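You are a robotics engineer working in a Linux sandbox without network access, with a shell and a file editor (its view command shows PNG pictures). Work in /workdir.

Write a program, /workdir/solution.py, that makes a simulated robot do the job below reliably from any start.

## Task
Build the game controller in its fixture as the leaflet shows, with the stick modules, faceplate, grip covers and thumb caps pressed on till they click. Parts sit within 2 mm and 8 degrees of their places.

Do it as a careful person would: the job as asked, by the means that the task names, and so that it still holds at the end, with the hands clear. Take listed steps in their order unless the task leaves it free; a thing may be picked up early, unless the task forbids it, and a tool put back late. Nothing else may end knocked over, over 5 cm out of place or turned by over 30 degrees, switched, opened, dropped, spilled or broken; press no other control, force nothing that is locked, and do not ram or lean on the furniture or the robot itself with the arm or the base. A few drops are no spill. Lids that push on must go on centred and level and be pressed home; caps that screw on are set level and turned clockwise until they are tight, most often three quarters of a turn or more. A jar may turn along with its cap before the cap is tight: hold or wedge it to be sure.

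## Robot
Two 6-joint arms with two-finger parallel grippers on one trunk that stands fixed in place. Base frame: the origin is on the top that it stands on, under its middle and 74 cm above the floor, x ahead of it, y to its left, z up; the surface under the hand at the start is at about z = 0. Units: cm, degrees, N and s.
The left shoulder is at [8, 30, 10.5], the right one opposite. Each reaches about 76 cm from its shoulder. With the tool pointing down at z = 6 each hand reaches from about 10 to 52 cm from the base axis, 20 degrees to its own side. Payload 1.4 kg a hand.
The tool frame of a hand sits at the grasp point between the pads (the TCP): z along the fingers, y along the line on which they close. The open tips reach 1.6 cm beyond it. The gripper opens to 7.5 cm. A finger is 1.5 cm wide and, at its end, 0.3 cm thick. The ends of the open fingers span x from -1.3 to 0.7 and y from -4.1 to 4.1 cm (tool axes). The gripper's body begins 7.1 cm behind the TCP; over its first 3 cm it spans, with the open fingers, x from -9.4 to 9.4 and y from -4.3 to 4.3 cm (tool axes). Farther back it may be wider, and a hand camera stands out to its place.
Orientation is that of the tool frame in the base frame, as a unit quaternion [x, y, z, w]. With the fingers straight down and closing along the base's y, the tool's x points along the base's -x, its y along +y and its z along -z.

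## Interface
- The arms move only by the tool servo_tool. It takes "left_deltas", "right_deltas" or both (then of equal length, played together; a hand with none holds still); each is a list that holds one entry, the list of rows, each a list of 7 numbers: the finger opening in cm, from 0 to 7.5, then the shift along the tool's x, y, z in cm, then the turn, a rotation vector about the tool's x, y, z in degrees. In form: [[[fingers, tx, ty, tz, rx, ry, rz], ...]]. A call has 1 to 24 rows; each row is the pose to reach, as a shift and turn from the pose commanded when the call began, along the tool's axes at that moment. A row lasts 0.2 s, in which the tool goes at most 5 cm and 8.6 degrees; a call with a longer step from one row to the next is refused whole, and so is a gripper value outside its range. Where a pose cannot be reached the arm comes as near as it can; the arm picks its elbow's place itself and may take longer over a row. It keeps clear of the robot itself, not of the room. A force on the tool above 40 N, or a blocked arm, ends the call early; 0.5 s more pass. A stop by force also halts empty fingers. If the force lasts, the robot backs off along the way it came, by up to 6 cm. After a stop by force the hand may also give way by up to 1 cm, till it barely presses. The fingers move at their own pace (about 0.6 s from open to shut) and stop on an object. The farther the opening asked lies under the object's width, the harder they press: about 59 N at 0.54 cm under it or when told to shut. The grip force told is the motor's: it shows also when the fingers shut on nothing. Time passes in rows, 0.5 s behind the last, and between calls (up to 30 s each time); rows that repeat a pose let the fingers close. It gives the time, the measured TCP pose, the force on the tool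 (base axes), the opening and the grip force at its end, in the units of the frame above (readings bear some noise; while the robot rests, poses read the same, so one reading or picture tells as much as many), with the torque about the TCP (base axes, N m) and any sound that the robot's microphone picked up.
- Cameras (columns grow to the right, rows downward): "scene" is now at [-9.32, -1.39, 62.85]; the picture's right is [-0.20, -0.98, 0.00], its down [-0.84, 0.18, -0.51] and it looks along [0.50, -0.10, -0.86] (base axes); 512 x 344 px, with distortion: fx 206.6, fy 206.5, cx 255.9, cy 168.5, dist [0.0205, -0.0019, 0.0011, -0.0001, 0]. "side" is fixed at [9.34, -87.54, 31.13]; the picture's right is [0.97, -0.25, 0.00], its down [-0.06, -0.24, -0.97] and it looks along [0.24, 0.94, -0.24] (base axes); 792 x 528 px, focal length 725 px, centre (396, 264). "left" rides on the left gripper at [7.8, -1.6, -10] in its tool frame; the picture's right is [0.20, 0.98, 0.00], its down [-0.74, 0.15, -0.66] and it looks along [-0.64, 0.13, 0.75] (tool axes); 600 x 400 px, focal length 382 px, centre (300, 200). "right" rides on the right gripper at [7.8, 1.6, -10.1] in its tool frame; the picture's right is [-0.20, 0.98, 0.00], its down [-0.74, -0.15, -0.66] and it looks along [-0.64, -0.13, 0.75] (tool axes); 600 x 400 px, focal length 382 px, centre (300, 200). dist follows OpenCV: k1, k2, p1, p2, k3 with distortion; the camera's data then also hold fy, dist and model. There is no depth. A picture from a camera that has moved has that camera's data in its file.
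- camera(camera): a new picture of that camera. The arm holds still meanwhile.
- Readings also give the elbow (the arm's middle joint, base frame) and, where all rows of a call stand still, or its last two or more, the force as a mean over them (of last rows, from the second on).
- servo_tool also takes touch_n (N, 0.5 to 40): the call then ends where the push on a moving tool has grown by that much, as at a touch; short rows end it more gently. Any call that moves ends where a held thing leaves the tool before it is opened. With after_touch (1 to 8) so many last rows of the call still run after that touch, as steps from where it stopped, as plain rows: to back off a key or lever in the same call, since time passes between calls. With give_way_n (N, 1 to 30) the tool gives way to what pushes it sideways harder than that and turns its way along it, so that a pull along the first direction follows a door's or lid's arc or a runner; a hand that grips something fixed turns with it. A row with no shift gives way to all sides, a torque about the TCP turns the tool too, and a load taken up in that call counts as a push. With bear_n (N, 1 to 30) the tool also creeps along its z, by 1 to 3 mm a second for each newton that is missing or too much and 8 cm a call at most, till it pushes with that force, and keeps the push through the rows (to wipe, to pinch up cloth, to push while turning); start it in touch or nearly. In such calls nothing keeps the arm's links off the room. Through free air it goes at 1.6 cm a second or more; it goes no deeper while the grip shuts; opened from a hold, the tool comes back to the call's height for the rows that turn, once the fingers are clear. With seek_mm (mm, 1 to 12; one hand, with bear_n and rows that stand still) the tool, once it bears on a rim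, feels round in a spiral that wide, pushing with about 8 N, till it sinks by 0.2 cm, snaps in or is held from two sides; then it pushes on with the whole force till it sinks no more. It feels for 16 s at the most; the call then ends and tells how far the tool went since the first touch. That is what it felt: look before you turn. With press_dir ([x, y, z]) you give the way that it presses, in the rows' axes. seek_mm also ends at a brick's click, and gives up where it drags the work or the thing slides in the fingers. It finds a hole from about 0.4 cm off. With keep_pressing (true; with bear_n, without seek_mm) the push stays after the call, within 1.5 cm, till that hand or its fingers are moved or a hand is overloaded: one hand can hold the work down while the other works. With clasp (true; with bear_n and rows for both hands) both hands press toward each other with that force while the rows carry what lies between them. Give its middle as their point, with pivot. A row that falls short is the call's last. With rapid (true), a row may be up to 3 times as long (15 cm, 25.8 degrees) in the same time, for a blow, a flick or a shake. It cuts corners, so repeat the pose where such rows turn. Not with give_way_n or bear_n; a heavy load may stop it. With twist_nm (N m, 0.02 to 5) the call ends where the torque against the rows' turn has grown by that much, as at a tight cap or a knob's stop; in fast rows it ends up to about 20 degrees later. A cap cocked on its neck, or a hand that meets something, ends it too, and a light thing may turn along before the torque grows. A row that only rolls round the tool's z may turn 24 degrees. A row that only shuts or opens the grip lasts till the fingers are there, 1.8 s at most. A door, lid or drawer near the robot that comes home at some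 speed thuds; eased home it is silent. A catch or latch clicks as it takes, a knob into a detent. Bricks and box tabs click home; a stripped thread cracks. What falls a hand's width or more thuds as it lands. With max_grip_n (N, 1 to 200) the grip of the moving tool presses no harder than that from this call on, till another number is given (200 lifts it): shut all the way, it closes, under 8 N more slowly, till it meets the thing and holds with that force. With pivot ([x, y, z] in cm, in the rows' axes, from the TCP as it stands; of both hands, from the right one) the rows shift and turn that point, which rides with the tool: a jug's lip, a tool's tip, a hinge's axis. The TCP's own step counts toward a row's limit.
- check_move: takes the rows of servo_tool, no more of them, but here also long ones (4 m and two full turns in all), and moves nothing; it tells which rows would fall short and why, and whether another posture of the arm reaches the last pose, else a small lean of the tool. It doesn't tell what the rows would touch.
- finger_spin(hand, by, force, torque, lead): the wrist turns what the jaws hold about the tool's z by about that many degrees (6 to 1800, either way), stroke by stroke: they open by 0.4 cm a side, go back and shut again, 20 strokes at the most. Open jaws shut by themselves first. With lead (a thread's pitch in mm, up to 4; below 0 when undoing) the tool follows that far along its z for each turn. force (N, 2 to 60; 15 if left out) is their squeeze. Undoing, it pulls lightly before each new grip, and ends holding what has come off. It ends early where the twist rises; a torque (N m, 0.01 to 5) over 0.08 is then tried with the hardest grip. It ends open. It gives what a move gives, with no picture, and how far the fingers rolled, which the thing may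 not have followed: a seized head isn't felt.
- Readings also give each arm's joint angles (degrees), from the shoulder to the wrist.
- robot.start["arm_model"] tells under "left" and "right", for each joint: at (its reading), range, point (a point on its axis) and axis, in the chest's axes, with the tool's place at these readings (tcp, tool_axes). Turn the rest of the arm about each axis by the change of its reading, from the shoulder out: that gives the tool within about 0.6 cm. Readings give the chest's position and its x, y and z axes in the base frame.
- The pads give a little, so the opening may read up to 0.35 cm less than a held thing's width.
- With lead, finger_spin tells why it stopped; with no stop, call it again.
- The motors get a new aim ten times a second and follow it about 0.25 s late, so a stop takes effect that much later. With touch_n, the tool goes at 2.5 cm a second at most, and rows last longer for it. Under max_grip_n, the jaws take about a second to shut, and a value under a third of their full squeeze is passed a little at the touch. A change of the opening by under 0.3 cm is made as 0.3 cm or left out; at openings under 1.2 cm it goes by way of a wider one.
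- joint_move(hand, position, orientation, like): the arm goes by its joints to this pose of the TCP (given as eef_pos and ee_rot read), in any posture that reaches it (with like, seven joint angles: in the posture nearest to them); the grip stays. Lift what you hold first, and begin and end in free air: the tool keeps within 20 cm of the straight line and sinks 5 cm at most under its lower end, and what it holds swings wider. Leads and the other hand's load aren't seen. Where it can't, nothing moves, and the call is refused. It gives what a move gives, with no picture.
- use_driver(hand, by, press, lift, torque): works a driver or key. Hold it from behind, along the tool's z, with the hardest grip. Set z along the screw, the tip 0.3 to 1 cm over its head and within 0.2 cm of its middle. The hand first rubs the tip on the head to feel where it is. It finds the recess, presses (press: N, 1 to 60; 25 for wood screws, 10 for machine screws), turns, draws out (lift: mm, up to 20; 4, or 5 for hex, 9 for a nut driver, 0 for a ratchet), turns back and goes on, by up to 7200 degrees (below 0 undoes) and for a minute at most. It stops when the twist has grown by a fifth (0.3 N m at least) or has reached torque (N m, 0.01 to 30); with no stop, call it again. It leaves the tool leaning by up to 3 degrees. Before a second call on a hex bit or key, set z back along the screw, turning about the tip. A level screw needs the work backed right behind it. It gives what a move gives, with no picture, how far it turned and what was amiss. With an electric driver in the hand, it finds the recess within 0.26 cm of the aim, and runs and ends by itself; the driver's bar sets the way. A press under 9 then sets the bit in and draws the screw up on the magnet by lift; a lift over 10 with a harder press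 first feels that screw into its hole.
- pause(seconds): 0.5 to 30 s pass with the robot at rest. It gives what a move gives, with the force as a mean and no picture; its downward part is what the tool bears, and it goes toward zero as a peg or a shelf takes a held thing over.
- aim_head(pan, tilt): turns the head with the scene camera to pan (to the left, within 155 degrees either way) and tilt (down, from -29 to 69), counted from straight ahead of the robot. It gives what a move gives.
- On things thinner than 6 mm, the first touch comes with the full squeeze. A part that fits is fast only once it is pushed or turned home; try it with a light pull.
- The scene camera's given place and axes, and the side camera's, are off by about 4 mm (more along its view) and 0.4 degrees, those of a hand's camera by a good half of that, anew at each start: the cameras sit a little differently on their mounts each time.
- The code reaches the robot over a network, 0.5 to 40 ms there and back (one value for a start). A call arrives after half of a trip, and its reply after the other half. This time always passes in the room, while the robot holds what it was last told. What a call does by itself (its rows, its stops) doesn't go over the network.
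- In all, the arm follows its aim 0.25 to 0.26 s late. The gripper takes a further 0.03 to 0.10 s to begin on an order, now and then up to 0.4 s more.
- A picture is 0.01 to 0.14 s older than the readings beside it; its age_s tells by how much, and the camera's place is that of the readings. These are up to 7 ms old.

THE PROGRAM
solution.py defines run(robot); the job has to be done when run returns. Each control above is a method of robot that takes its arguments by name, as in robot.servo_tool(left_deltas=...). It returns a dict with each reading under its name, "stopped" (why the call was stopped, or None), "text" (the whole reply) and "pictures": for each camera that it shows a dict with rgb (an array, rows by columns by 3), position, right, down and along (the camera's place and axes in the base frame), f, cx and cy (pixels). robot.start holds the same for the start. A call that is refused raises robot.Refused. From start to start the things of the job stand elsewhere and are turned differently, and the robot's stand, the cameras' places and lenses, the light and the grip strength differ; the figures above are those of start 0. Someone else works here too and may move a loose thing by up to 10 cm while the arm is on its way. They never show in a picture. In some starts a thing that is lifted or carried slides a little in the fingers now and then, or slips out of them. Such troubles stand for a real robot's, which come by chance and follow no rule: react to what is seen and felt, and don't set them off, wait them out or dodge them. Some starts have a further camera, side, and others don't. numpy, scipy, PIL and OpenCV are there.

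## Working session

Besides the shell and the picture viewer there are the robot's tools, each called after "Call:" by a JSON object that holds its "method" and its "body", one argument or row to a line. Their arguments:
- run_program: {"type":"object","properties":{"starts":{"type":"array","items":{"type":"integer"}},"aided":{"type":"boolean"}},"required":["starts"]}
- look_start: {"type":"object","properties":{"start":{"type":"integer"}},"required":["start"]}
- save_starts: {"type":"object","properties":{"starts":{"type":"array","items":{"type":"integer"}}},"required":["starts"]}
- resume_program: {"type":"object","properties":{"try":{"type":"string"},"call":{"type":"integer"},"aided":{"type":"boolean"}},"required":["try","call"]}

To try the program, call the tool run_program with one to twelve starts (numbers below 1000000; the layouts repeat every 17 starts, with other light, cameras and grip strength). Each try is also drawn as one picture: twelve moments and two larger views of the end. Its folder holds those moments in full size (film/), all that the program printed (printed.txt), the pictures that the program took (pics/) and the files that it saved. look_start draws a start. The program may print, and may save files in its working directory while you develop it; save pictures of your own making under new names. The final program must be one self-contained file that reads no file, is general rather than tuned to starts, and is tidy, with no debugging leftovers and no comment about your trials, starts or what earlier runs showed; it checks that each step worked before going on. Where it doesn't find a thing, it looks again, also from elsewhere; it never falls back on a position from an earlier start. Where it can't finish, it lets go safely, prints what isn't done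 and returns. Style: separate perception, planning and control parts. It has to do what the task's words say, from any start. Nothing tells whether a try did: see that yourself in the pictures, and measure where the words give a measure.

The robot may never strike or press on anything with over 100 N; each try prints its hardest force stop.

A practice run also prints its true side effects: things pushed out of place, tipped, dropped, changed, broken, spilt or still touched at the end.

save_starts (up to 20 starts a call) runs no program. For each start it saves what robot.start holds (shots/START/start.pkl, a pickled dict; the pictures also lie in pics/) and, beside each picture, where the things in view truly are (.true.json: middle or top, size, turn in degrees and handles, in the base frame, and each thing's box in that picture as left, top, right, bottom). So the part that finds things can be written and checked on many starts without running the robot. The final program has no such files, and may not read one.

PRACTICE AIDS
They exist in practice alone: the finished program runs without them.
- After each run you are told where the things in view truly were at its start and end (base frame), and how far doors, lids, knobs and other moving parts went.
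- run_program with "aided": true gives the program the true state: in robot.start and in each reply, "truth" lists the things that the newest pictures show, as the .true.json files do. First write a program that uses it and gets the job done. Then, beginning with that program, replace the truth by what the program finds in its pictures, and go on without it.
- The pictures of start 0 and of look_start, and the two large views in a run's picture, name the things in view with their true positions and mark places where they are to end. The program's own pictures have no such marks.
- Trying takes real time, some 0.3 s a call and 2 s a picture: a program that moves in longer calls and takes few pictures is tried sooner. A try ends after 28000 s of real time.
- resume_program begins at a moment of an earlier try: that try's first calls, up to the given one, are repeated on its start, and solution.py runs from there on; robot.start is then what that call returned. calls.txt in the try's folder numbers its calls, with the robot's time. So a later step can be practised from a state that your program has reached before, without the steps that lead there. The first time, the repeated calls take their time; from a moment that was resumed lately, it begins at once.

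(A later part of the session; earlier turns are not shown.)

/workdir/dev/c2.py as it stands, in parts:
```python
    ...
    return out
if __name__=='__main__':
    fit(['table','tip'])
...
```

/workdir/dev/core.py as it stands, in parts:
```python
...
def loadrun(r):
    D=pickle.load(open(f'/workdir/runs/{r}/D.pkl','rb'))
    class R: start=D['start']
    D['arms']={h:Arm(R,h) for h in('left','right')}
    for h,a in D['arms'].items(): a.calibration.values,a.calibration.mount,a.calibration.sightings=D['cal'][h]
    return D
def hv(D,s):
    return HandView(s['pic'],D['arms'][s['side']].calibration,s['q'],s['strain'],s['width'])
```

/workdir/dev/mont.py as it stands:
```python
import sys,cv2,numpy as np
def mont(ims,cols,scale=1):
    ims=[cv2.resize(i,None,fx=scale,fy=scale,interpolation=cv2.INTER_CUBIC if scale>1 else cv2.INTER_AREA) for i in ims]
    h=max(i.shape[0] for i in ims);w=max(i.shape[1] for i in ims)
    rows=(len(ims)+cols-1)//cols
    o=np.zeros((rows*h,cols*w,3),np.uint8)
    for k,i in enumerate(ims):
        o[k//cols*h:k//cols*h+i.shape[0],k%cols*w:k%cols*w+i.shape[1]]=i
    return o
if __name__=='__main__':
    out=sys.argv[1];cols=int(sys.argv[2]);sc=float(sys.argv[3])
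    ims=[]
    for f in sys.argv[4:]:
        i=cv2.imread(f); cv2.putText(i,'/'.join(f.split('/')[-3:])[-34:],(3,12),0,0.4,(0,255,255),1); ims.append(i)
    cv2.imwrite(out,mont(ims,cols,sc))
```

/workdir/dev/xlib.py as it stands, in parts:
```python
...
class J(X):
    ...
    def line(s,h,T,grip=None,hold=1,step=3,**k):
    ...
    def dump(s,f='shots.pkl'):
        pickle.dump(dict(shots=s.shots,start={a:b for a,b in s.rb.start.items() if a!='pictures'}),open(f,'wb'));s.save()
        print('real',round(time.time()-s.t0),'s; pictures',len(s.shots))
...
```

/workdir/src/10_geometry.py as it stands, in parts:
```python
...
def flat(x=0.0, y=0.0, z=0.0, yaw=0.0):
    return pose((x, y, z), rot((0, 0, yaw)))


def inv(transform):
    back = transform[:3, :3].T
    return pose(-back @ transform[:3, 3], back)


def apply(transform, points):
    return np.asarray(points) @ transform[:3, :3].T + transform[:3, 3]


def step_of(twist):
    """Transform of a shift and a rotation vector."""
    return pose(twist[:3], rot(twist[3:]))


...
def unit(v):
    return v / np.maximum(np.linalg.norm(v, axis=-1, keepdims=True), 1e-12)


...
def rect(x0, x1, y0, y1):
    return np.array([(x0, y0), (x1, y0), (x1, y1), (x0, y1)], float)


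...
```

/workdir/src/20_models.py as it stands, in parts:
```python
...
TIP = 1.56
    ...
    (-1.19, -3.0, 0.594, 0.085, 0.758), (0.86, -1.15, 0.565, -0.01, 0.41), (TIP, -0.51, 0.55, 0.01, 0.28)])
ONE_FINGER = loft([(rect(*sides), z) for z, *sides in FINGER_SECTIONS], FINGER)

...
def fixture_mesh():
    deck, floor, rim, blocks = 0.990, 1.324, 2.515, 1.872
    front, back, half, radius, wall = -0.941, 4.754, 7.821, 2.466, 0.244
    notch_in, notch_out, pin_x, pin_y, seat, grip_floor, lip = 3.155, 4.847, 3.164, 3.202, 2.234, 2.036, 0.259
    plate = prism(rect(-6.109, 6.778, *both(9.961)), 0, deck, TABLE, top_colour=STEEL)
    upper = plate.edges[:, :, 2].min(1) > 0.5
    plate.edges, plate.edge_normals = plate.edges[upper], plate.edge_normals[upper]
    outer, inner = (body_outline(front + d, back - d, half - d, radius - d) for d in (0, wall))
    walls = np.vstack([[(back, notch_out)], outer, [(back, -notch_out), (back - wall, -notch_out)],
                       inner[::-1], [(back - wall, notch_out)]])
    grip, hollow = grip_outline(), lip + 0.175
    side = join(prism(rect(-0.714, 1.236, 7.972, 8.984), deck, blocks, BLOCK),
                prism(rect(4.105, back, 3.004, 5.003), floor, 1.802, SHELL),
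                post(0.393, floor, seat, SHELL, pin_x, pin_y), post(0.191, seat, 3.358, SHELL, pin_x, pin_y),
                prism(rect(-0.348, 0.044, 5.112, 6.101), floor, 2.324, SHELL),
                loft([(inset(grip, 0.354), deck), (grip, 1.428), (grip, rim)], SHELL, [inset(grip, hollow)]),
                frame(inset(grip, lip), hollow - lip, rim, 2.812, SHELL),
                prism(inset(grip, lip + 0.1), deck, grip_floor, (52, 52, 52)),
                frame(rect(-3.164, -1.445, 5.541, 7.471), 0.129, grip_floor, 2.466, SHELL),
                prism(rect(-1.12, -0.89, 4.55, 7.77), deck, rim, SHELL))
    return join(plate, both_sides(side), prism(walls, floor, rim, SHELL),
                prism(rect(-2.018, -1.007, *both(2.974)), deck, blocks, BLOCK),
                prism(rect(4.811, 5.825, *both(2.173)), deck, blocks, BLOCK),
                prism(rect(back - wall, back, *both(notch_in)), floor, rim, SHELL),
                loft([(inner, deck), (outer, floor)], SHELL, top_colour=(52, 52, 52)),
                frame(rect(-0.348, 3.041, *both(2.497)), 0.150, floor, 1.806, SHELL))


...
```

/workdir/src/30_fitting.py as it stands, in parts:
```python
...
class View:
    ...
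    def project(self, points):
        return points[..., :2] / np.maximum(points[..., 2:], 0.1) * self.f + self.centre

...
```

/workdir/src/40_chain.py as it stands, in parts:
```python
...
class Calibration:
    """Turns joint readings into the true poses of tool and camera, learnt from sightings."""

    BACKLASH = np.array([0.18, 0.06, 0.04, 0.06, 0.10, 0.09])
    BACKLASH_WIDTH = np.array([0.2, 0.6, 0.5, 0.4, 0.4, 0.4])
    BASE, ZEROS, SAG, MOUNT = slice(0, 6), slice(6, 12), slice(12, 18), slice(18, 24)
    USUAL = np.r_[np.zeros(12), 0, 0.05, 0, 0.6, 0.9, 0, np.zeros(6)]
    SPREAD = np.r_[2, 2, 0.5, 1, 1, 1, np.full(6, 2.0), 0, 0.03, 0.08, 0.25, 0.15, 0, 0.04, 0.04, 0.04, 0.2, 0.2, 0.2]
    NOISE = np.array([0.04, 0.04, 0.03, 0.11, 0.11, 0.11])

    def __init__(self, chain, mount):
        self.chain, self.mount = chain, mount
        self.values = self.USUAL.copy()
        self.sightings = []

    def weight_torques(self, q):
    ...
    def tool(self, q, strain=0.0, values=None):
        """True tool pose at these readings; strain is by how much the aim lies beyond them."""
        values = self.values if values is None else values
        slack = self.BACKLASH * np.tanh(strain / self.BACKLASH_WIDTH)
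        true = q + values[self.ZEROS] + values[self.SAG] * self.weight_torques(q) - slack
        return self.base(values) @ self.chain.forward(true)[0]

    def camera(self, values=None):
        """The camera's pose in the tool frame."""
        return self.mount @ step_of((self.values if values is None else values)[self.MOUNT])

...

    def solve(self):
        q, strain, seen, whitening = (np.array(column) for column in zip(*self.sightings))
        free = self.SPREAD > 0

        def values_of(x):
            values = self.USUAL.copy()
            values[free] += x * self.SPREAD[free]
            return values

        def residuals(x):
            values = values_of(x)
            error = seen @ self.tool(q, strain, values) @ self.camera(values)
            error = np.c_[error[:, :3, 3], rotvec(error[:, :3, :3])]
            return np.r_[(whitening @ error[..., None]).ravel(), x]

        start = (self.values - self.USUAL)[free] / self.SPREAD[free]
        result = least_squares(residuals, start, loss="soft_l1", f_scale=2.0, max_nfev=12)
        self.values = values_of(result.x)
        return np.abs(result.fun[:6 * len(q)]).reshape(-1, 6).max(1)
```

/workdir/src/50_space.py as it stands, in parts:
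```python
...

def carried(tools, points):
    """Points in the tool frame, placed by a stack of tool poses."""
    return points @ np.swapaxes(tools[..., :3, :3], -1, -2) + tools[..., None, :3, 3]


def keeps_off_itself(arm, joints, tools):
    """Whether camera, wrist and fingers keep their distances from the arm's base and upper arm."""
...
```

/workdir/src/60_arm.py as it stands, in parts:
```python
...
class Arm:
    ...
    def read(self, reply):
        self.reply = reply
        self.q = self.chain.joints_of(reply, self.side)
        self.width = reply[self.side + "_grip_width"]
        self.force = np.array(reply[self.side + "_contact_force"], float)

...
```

```bash
cd /workdir && python3 - <<'E'
p='src/20_models.py';s=open(p).read()
for a in('0.990, 1.324, 2.515, 1.872','2.234, 2.036','floor, 1.802','seat, 3.358','floor, 2.324','(grip, 1.428)','rim, 2.812','grip_floor, 2.466','floor, 1.806'):
    import re
    assert s.count(a)==1,a
    s=s.replace(a,re.sub(r'\d\.\d\d\d',lambda m:'%.3f'%(float(m[0])+.22),a))
open(p,'w').write(s)
p='src/40_chain.py';s=open(p).read()
s=s.replace("SPREAD = np.r_[2, 2, 0.5, 1, 1, 1,","SPREAD = np.r_[2, 2, 0.6, 1, 1.5, 1,")
s=s.replace("        self.sightings = []\n","        self.sightings, self.touches = [], []\n")
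s=s.replace('''    def solve(self):
        q, strain, seen, whitening = (np.array(column) for column in zip(*self.sightings))
''','''    def feel(self, q, strain, height):
        """Notes that the shut fingertips touched a surface of this height."""
        self.touches.append((q, strain, height))

    def solve(self):
        q, strain, seen, whitening = (np.array(column) for column in zip(*self.sightings))
        touch_q, touch_strain, heights = (np.array(column) for column in zip(*self.touches)) if self.touches else [None] * 3
''')
s=s.replace('''            return np.r_[(whitening @ error[..., None]).ravel(), x]
''','''            gaps = lowest(self.tool(touch_q, touch_strain, values), FINGERTIPS) - heights if self.touches else []
            return np.r_[(whitening @ error[..., None]).ravel(), np.divide(gaps, 0.05), x]
''')
open(p,'w').write(s)
p='src/50_space.py';s=open(p).read()
blk='''def carried(tools, points):
    """Points in the tool frame, placed by a stack of tool poses."""
    return points @ np.swapaxes(tools[..., :3, :3], -1, -2) + tools[..., None, :3, 3]


'''
s=s.replace(blk,'');open(p,'w').write(s)
p='src/10_geometry.py';s=open(p).read()
s=s.replace("def step_of(twist):",'''def carried(transforms, points):
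    """Points placed by each of a stack of transforms."""
    return points @ np.swapaxes(transforms[..., :3, :3], -1, -2) + transforms[..., None, :3, 3]


def lowest(transforms, points):
    return carried(transforms, points)[..., 2].min(-1)


def step_of(twist):''');open(p,'w').write(s)
p='src/20_models.py';s=open(p).read()
s=s.replace("ONE_FINGER = loft","FINGERTIPS = np.c_[rect(-0.51, 0.55, -0.28, 0.28), np.full(4, TIP + 0.17)]\nONE_FINGER = loft");open(p,'w').write(s)
E
cd dev && cat > recal.py <<'E'
from core import *
for r in ['015_start0','015_start17','015_start34']:
    D=loadrun(r)
    for h,a in D['arms'].items():
        c=a.calibration;c.sightings=[(q,s,seen@flat(z=-.22),w) for q,s,seen,w in c.sightings]
        for hh,dk,zs in D['L']:
            if hh==h: c.feel(*zs[-1],dk+.22*(dk>0))
        c.solve();print(c.solve().max().round(1),c.values[:18].round(2))
    for s in D['S']:
        c=D['arms'][s['side']].calibration;s['camera']=c.tool(s['q'],s['strain'])@c.camera();s['mount']=c.camera()
    D['cal']={h:(a.calibration.values,a.calibration.mount,a.calibration.sightings) for h,a in D['arms'].items()};del D['arms']
    pickle.dump(D,open(f'/workdir/runs/{r}/D2.pkl','wb'))
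E
python3 recal.py; sed -i 's#/D.pkl#/D2.pkl#' core.py
cat > pc.py <<'E'
from core import *
def crops(D,name,size=300,gain=200,r=2.):
    out=[]
    for i,s in enumerate(D['S']):
        t=s['tag']
        if not isinstance(t,dict) or t['name']!=name: continue
        c=apply(inv(s['camera']),t['centre']+D.get('off',0));u,v=c[:2]/c[2]*381.8+[299.5,199.5];kk=size/(2*r/c[2]*381.8)
        up=s['camera'][2,:2]-c[:2]/c[2]*s['camera'][2,2];a=np.arctan2(up[0],-up[1]);Rm=np.array([[np.cos(a),np.sin(a)],[-np.sin(a),np.cos(a)]])*kk
        M=np.c_[Rm,size/2-Rm@[u,v]]
        im=cv2.warpAffine(s['pic']['rgb'][...,::-1].copy(),M,(size,size),flags=cv2.INTER_CUBIC)
        im=(255*np.clip(im/gain,0,1)**.7).astype(np.uint8);cv2.putText(im,f'{i}',(3,12),0,.45,(0,255,255),1);out.append(im)
    return out
if __name__=='__main__':
    D=loadrun(sys.argv[1]);o=[];D['off']=np.array([.5,-.2,0])*(not sys.argv[1].endswith('34'))+np.array([-.5,.3,0])*sys.argv[1].endswith('34')
    for nm in sys.argv[5:]: o+=crops(D,nm,int(sys.argv[4]),r=float(sys.argv[2]))
    cv2.imwrite('v/a.png',mont(o,int(sys.argv[3])))
E
python3 - <<'E'
from core import *
for r in ['015_start0','015_start17','015_start34']:
    D=loadrun(r)
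    for h in('left','right'): print(r,h,np.median([cv2.Laplacian(cv2.GaussianBlur(s['pic']['rgb'].mean(2),(0,0),.6),-1).std() for s in D['S'] if s['side']==h]).round(2),np.median([s['pic']['rgb'].mean((0,1)) for s in D['S'] if s['side']==h],0).round())
E
python3 pc.py 015_start0 1.8 7 260 motor motor2 shoulder shoulder2
```

```text
3.3 [ 1.71 -0.11 -0.07  0.07 -0.83 -0.06  0.24  0.44  0.39  2.49  0.35  1.5   0.    0.04 -0.03  0.5   0.83  0.  ]
2.3 [ 1.27 -0.28  0.09 -0.13 -1.48 -0.03 -0.12  0.65  1.    0.9  -0.92 -0.39  0.    0.06 -0.05  0.7   0.83  0.  ]
2.7 [ 1.72 -0.12 -0.1   0.1  -0.82 -0.07  0.27  0.23  0.26  2.43  0.33  1.36  0.    0.04  0.02  0.46  0.8   0.  ]
2.8 [ 1.26 -0.35  0.07 -0.13 -1.51 -0.02 -0.08  0.87  0.54  0.9  -0.9  -0.38  0.    0.05  0.02  0.65  0.82  0.  ]
2.8 [ 0.66  0.38 -0.04  0.14 -0.72 -0.05  0.22  0.31  0.62  2.36  0.38  1.5   0.    0.03 -0.05  0.45  0.89  0.  ]
2.7 [ 0.26  0.22  0.04 -0.14 -1.46 -0.03 -0.1   0.7   0.87  1.01 -0.91 -0.4   0.    0.05 -0.05  0.73  0.74  0.  ]
015_start0 left 6.08 [104. 111. 108.]
015_start0 right 13.4 [103. 110. 105.]
015_start17 left 8.16 [93. 91. 84.]
015_start17 right 7.93 [84. 83. 75.]
015_start34 left 5.94 [105. 111. 103.]
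015_start34 right 8.69 [ 97. 104.  99.]
```

View /workdir/dev/v/a.png

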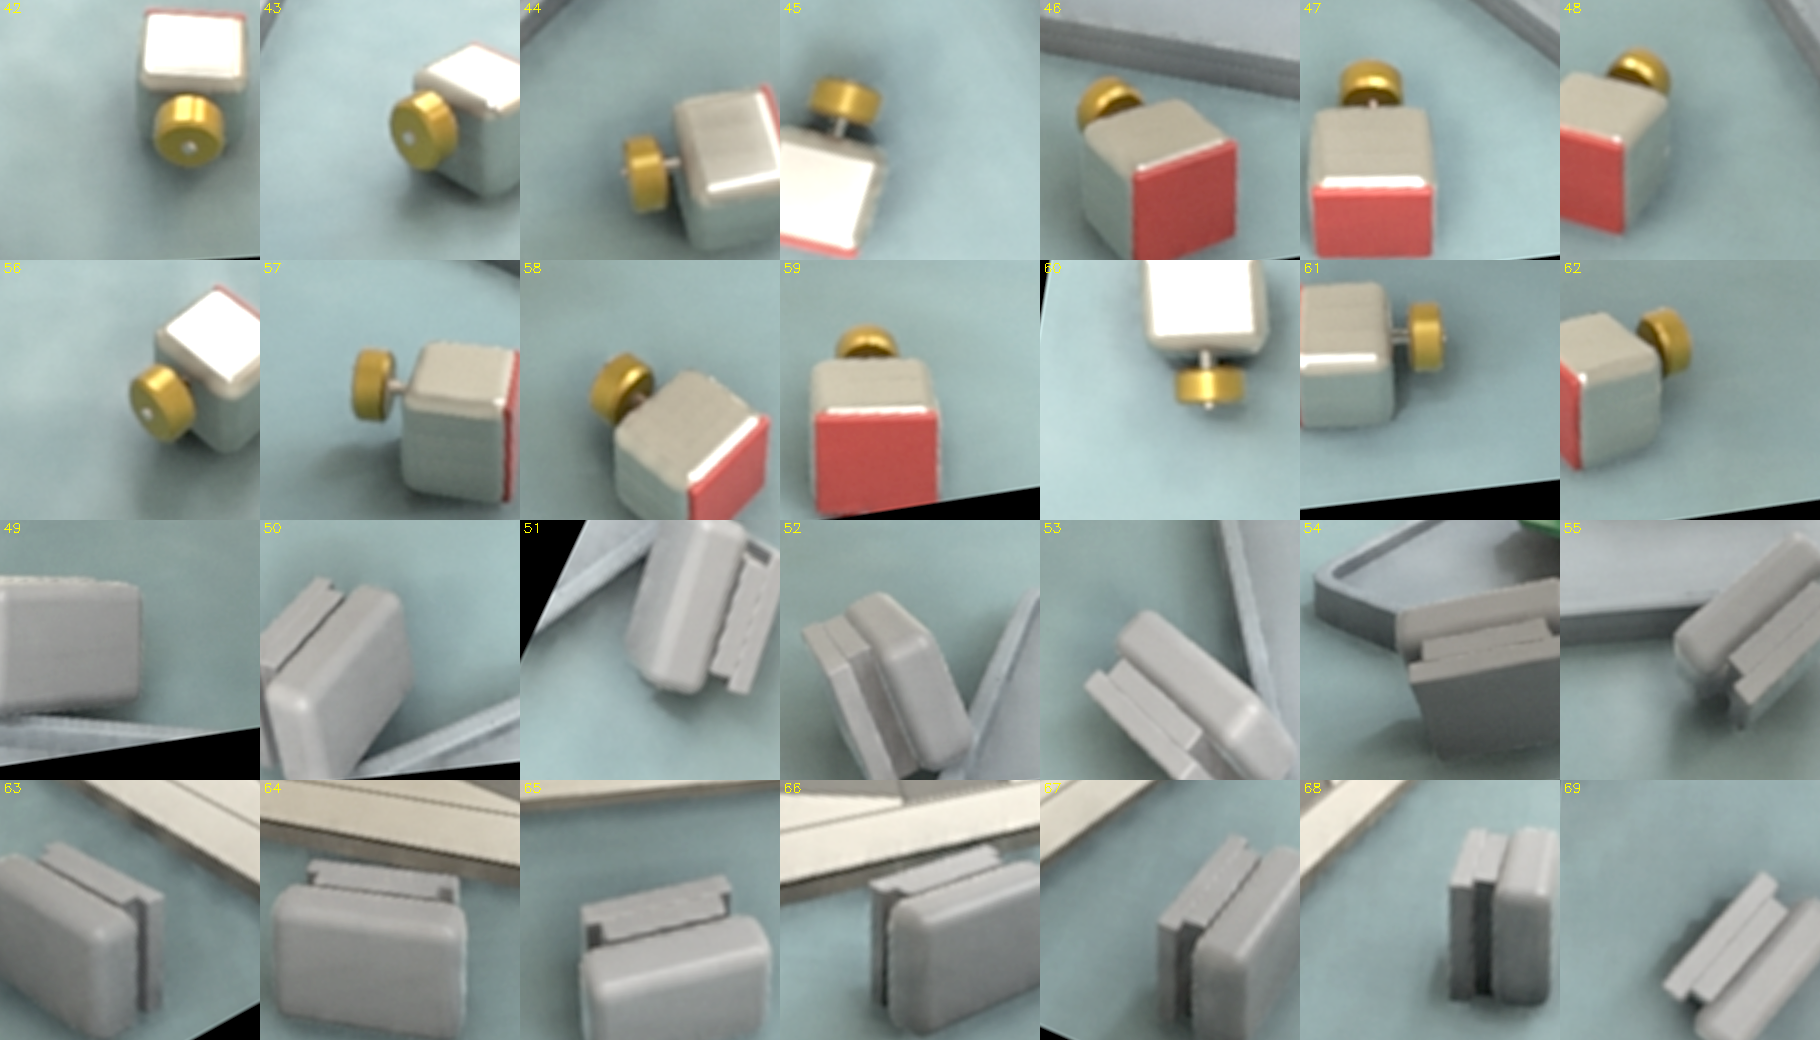

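```bash
cd /workdir/dev && sed -i "s/np.array(\[.5,-.2,0\])/np.array([-.3,-.2,0])/; s/np.array(\[-.5,.3,0\])/np.array([-1.3,.3,0])/" pc.py && python3 pc.py 015_start0 2.6 7 260 'left cover' 'right cover' 'purple module' 'orange module'
```

```text
(no output)
```

View /workdir/dev/v/a.png

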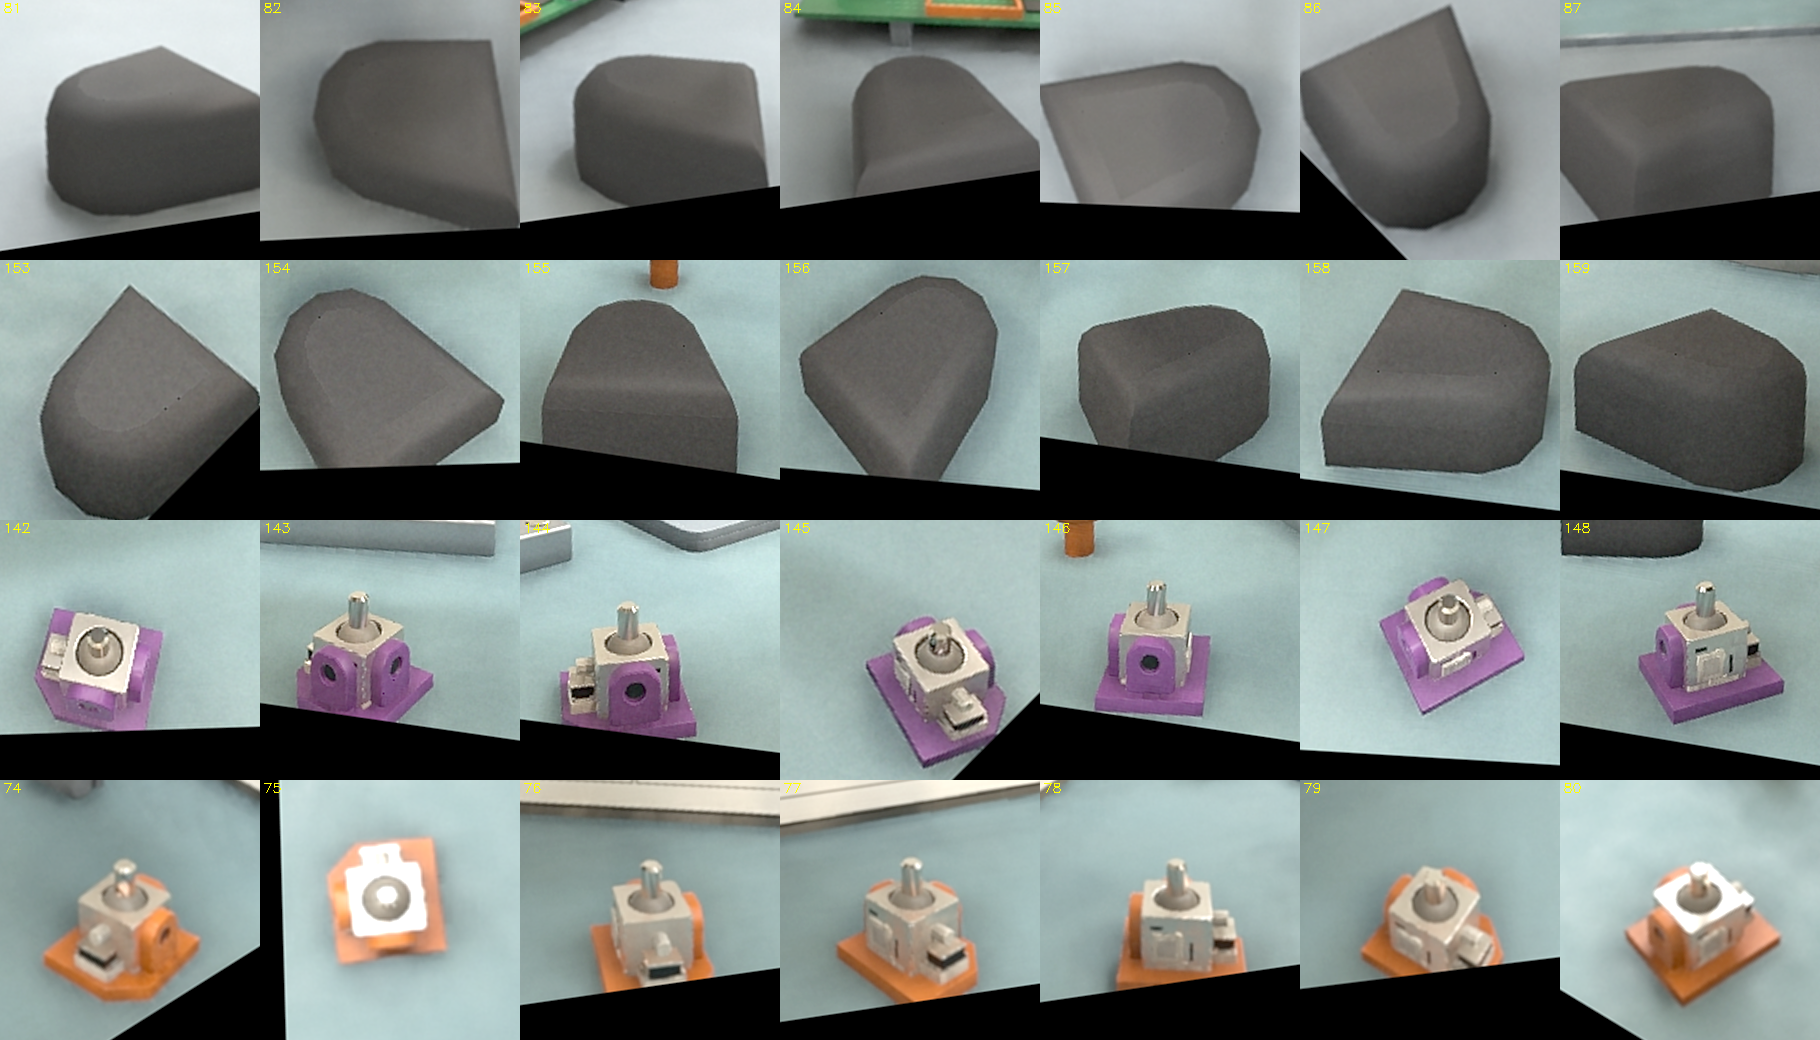

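```bash
cd /workdir/dev && python3 pc.py 015_start0 2.6 7 260 battery pad centre 'orange cap' && cp v/a.png v/b.png && python3 pc.py 015_start17 8 4 480 board
```

```text
(no output)
```

View /workdir/dev/v/b.png

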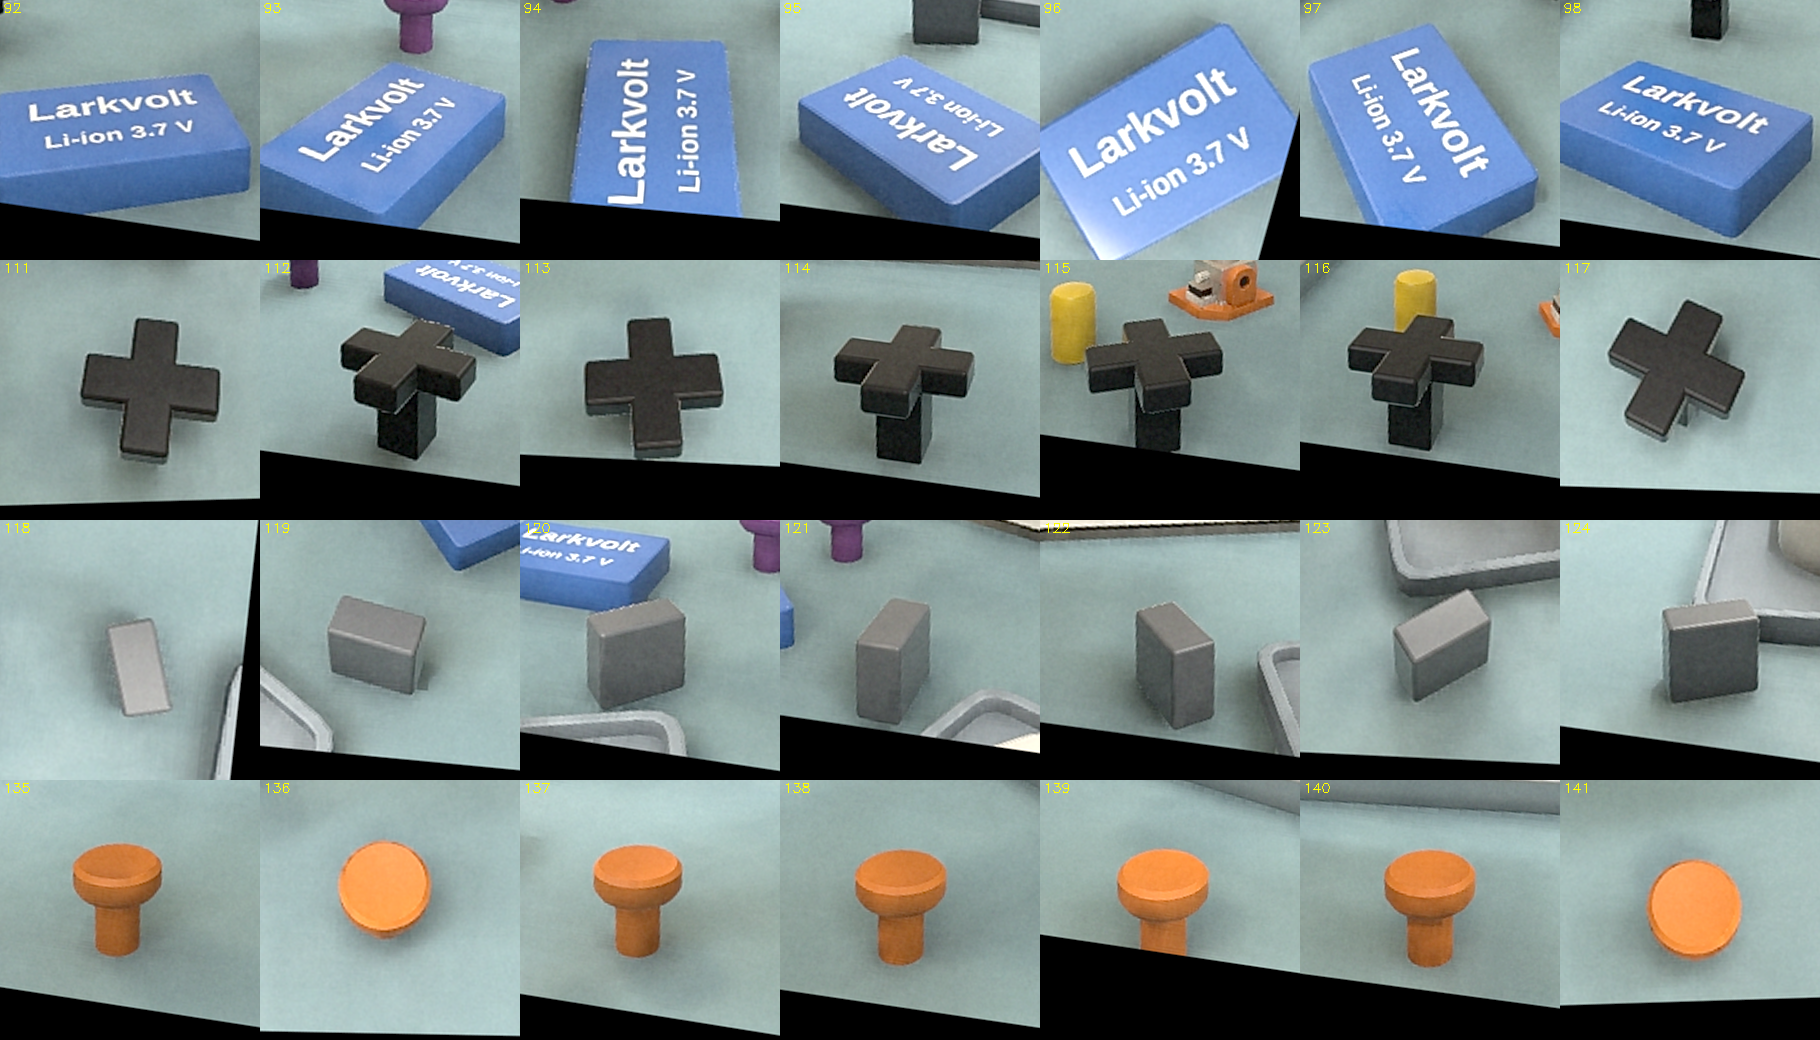

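View /workdir/dev/v/a.png

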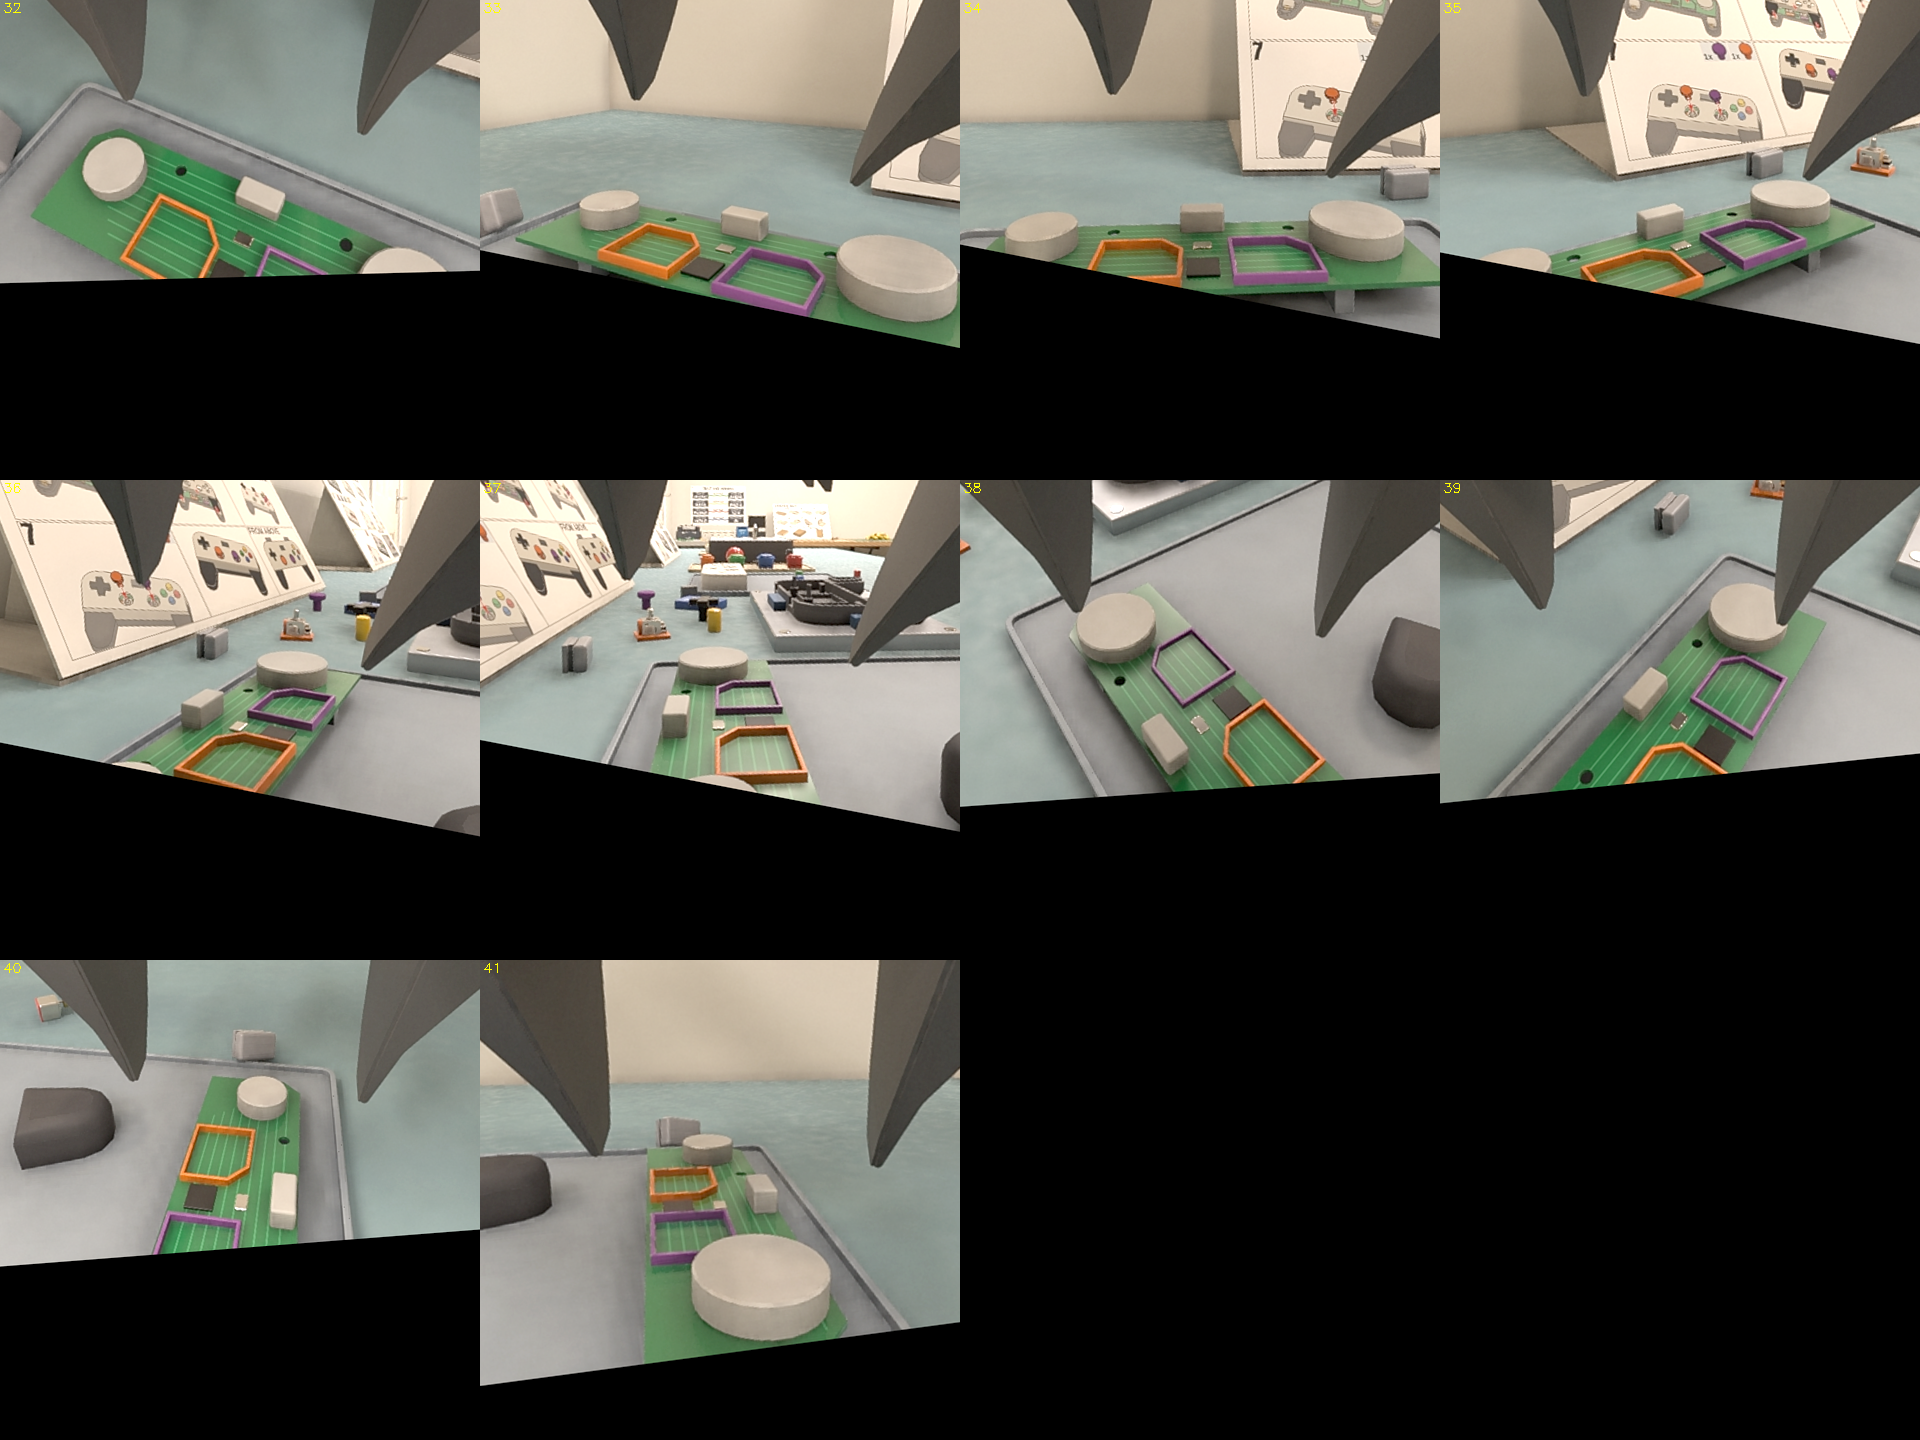

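```bash
cd /workdir/dev && python3 - <<'E'
from pc import *
D=loadrun('015_start0');D['off']=np.array([-.3,-.2,0])
o=crops(D,'faceplate',560,255,9.)
b=crops(D,'red',280,r=1.4)[:2]+crops(D,'green',280,r=1.4)[:2]
cv2.imwrite('v/a.png',mont([i[100:440] for i in o[:8]]+[mont(b[:2],2)],3))
E
```

```text
(no output)
```

View /workdir/dev/v/a.png

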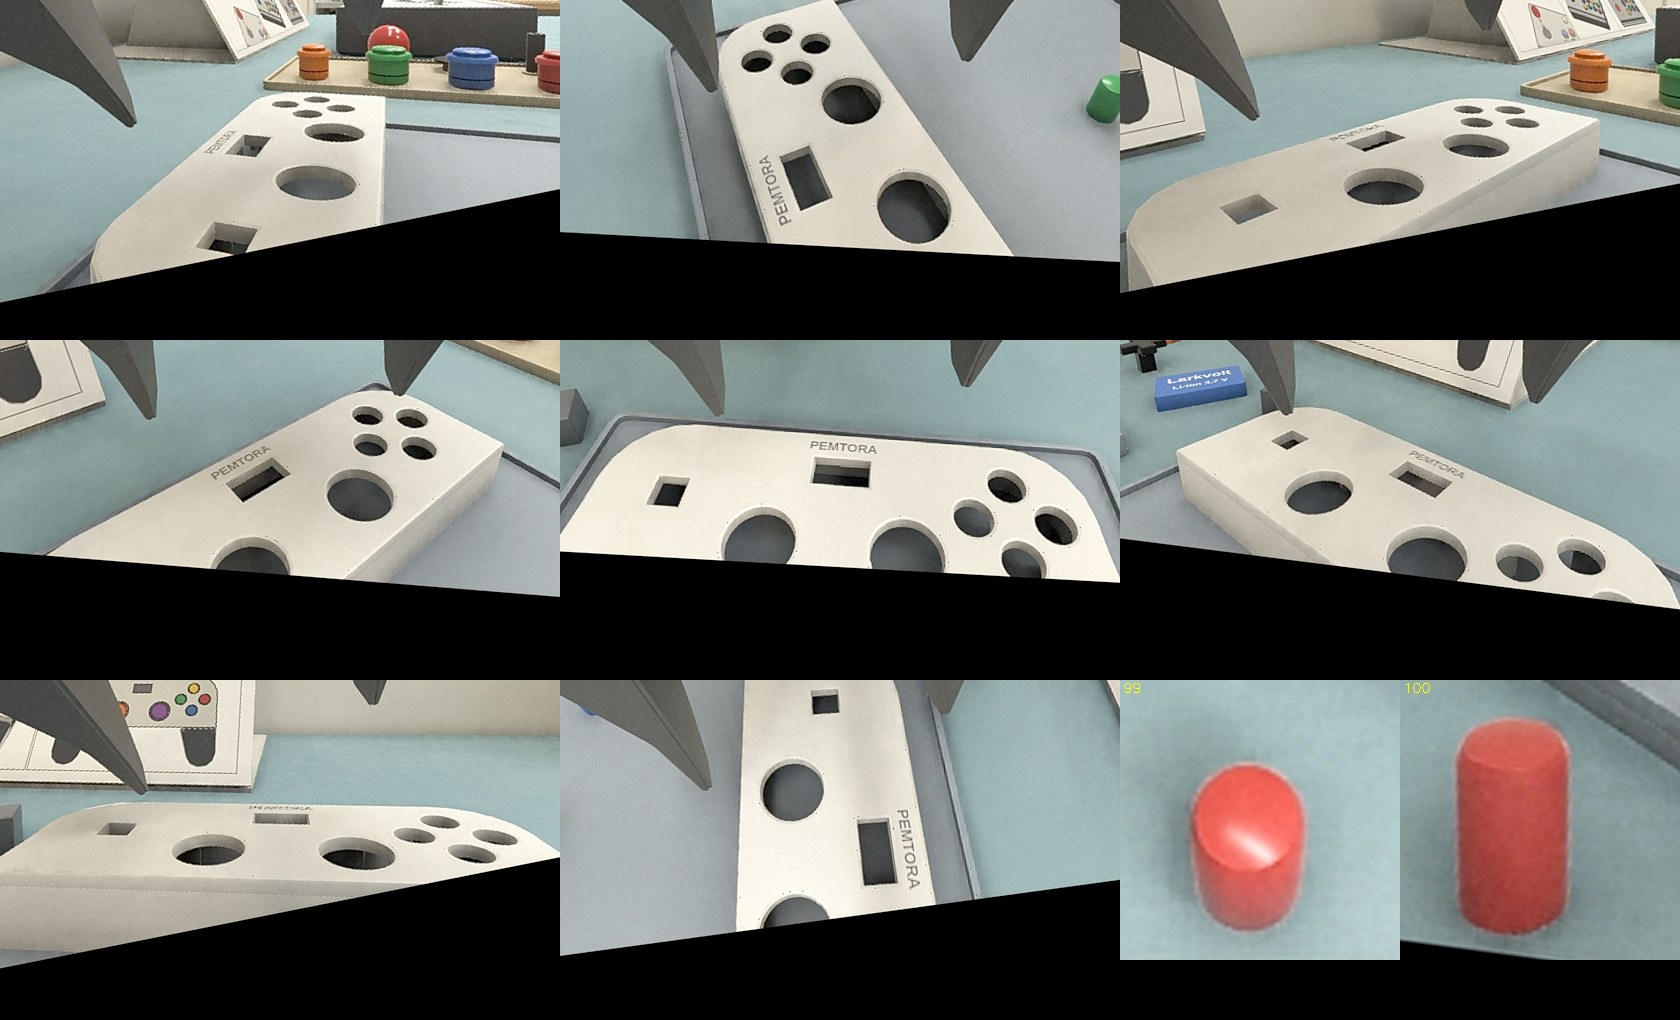

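```bash
cd /workdir/dev && cat > ortho2.py <<'E'
from core import *
def ortho(D,names,c,z,hx,hy,ppc=80,steep=.5):
    x,y=np.mgrid[hx:-hx:-1/ppc,hy:-hy:-1/ppc];P=np.dstack([x+c[0],y+c[1],np.full_like(x,z)]);st=[]
    for s in D['S']:
        t=s['tag']
        if isinstance(t,dict) and t['name'] in names:
            v=hv(D,s);L=apply(inv(v.camera),P);px=v.project(L).astype(np.float32)
            if unit(v.camera[:3,3]-np.r_[c,z])[2]<steep: continue
            im=cv2.remap(v.rgb,px,None,cv2.INTER_LINEAR).astype(np.float32)
            ok=cv2.remap((~v.hidden).astype(np.uint8),px,None,cv2.INTER_NEAREST)>0;im[~ok]=np.nan;st.append(im)
    im=np.nan_to_num(np.nanmedian(st,0))[...,::-1].astype(np.uint8).copy()
    for k in range(-int(hy),int(hy)+1):
        u=int((hy-k)*ppc);cv2.line(im,(u,0),(u,im.shape[0]),(255,0,255) if k==0 else (160,120,0),1);cv2.putText(im,str(k),(u+2,10),0,.4,(0,0,255))
    for k in range(-int(hx),int(hx)+1):
        u=int((hx-k)*ppc);cv2.line(im,(0,u),(im.shape[1],u),(255,0,255) if k==0 else (160,120,0),1);cv2.putText(im,str(k),(2,u-2),0,.4,(0,0,255))
    return im
if __name__=='__main__':
    import warnings;warnings.simplefilter('ignore')
    D=loadrun('015_start0')
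    cv2.imwrite('v/a.png',mont([ortho(D,['faceplate','tray','green','blue'],(41.6,-29.4),2.5,3.5,9,90),ortho(D,['board','tray','left cover'],(42.3,17.),1.46,3.5,9,90)],1))
E
python3 ortho2.py
```

```text
(no output)
```

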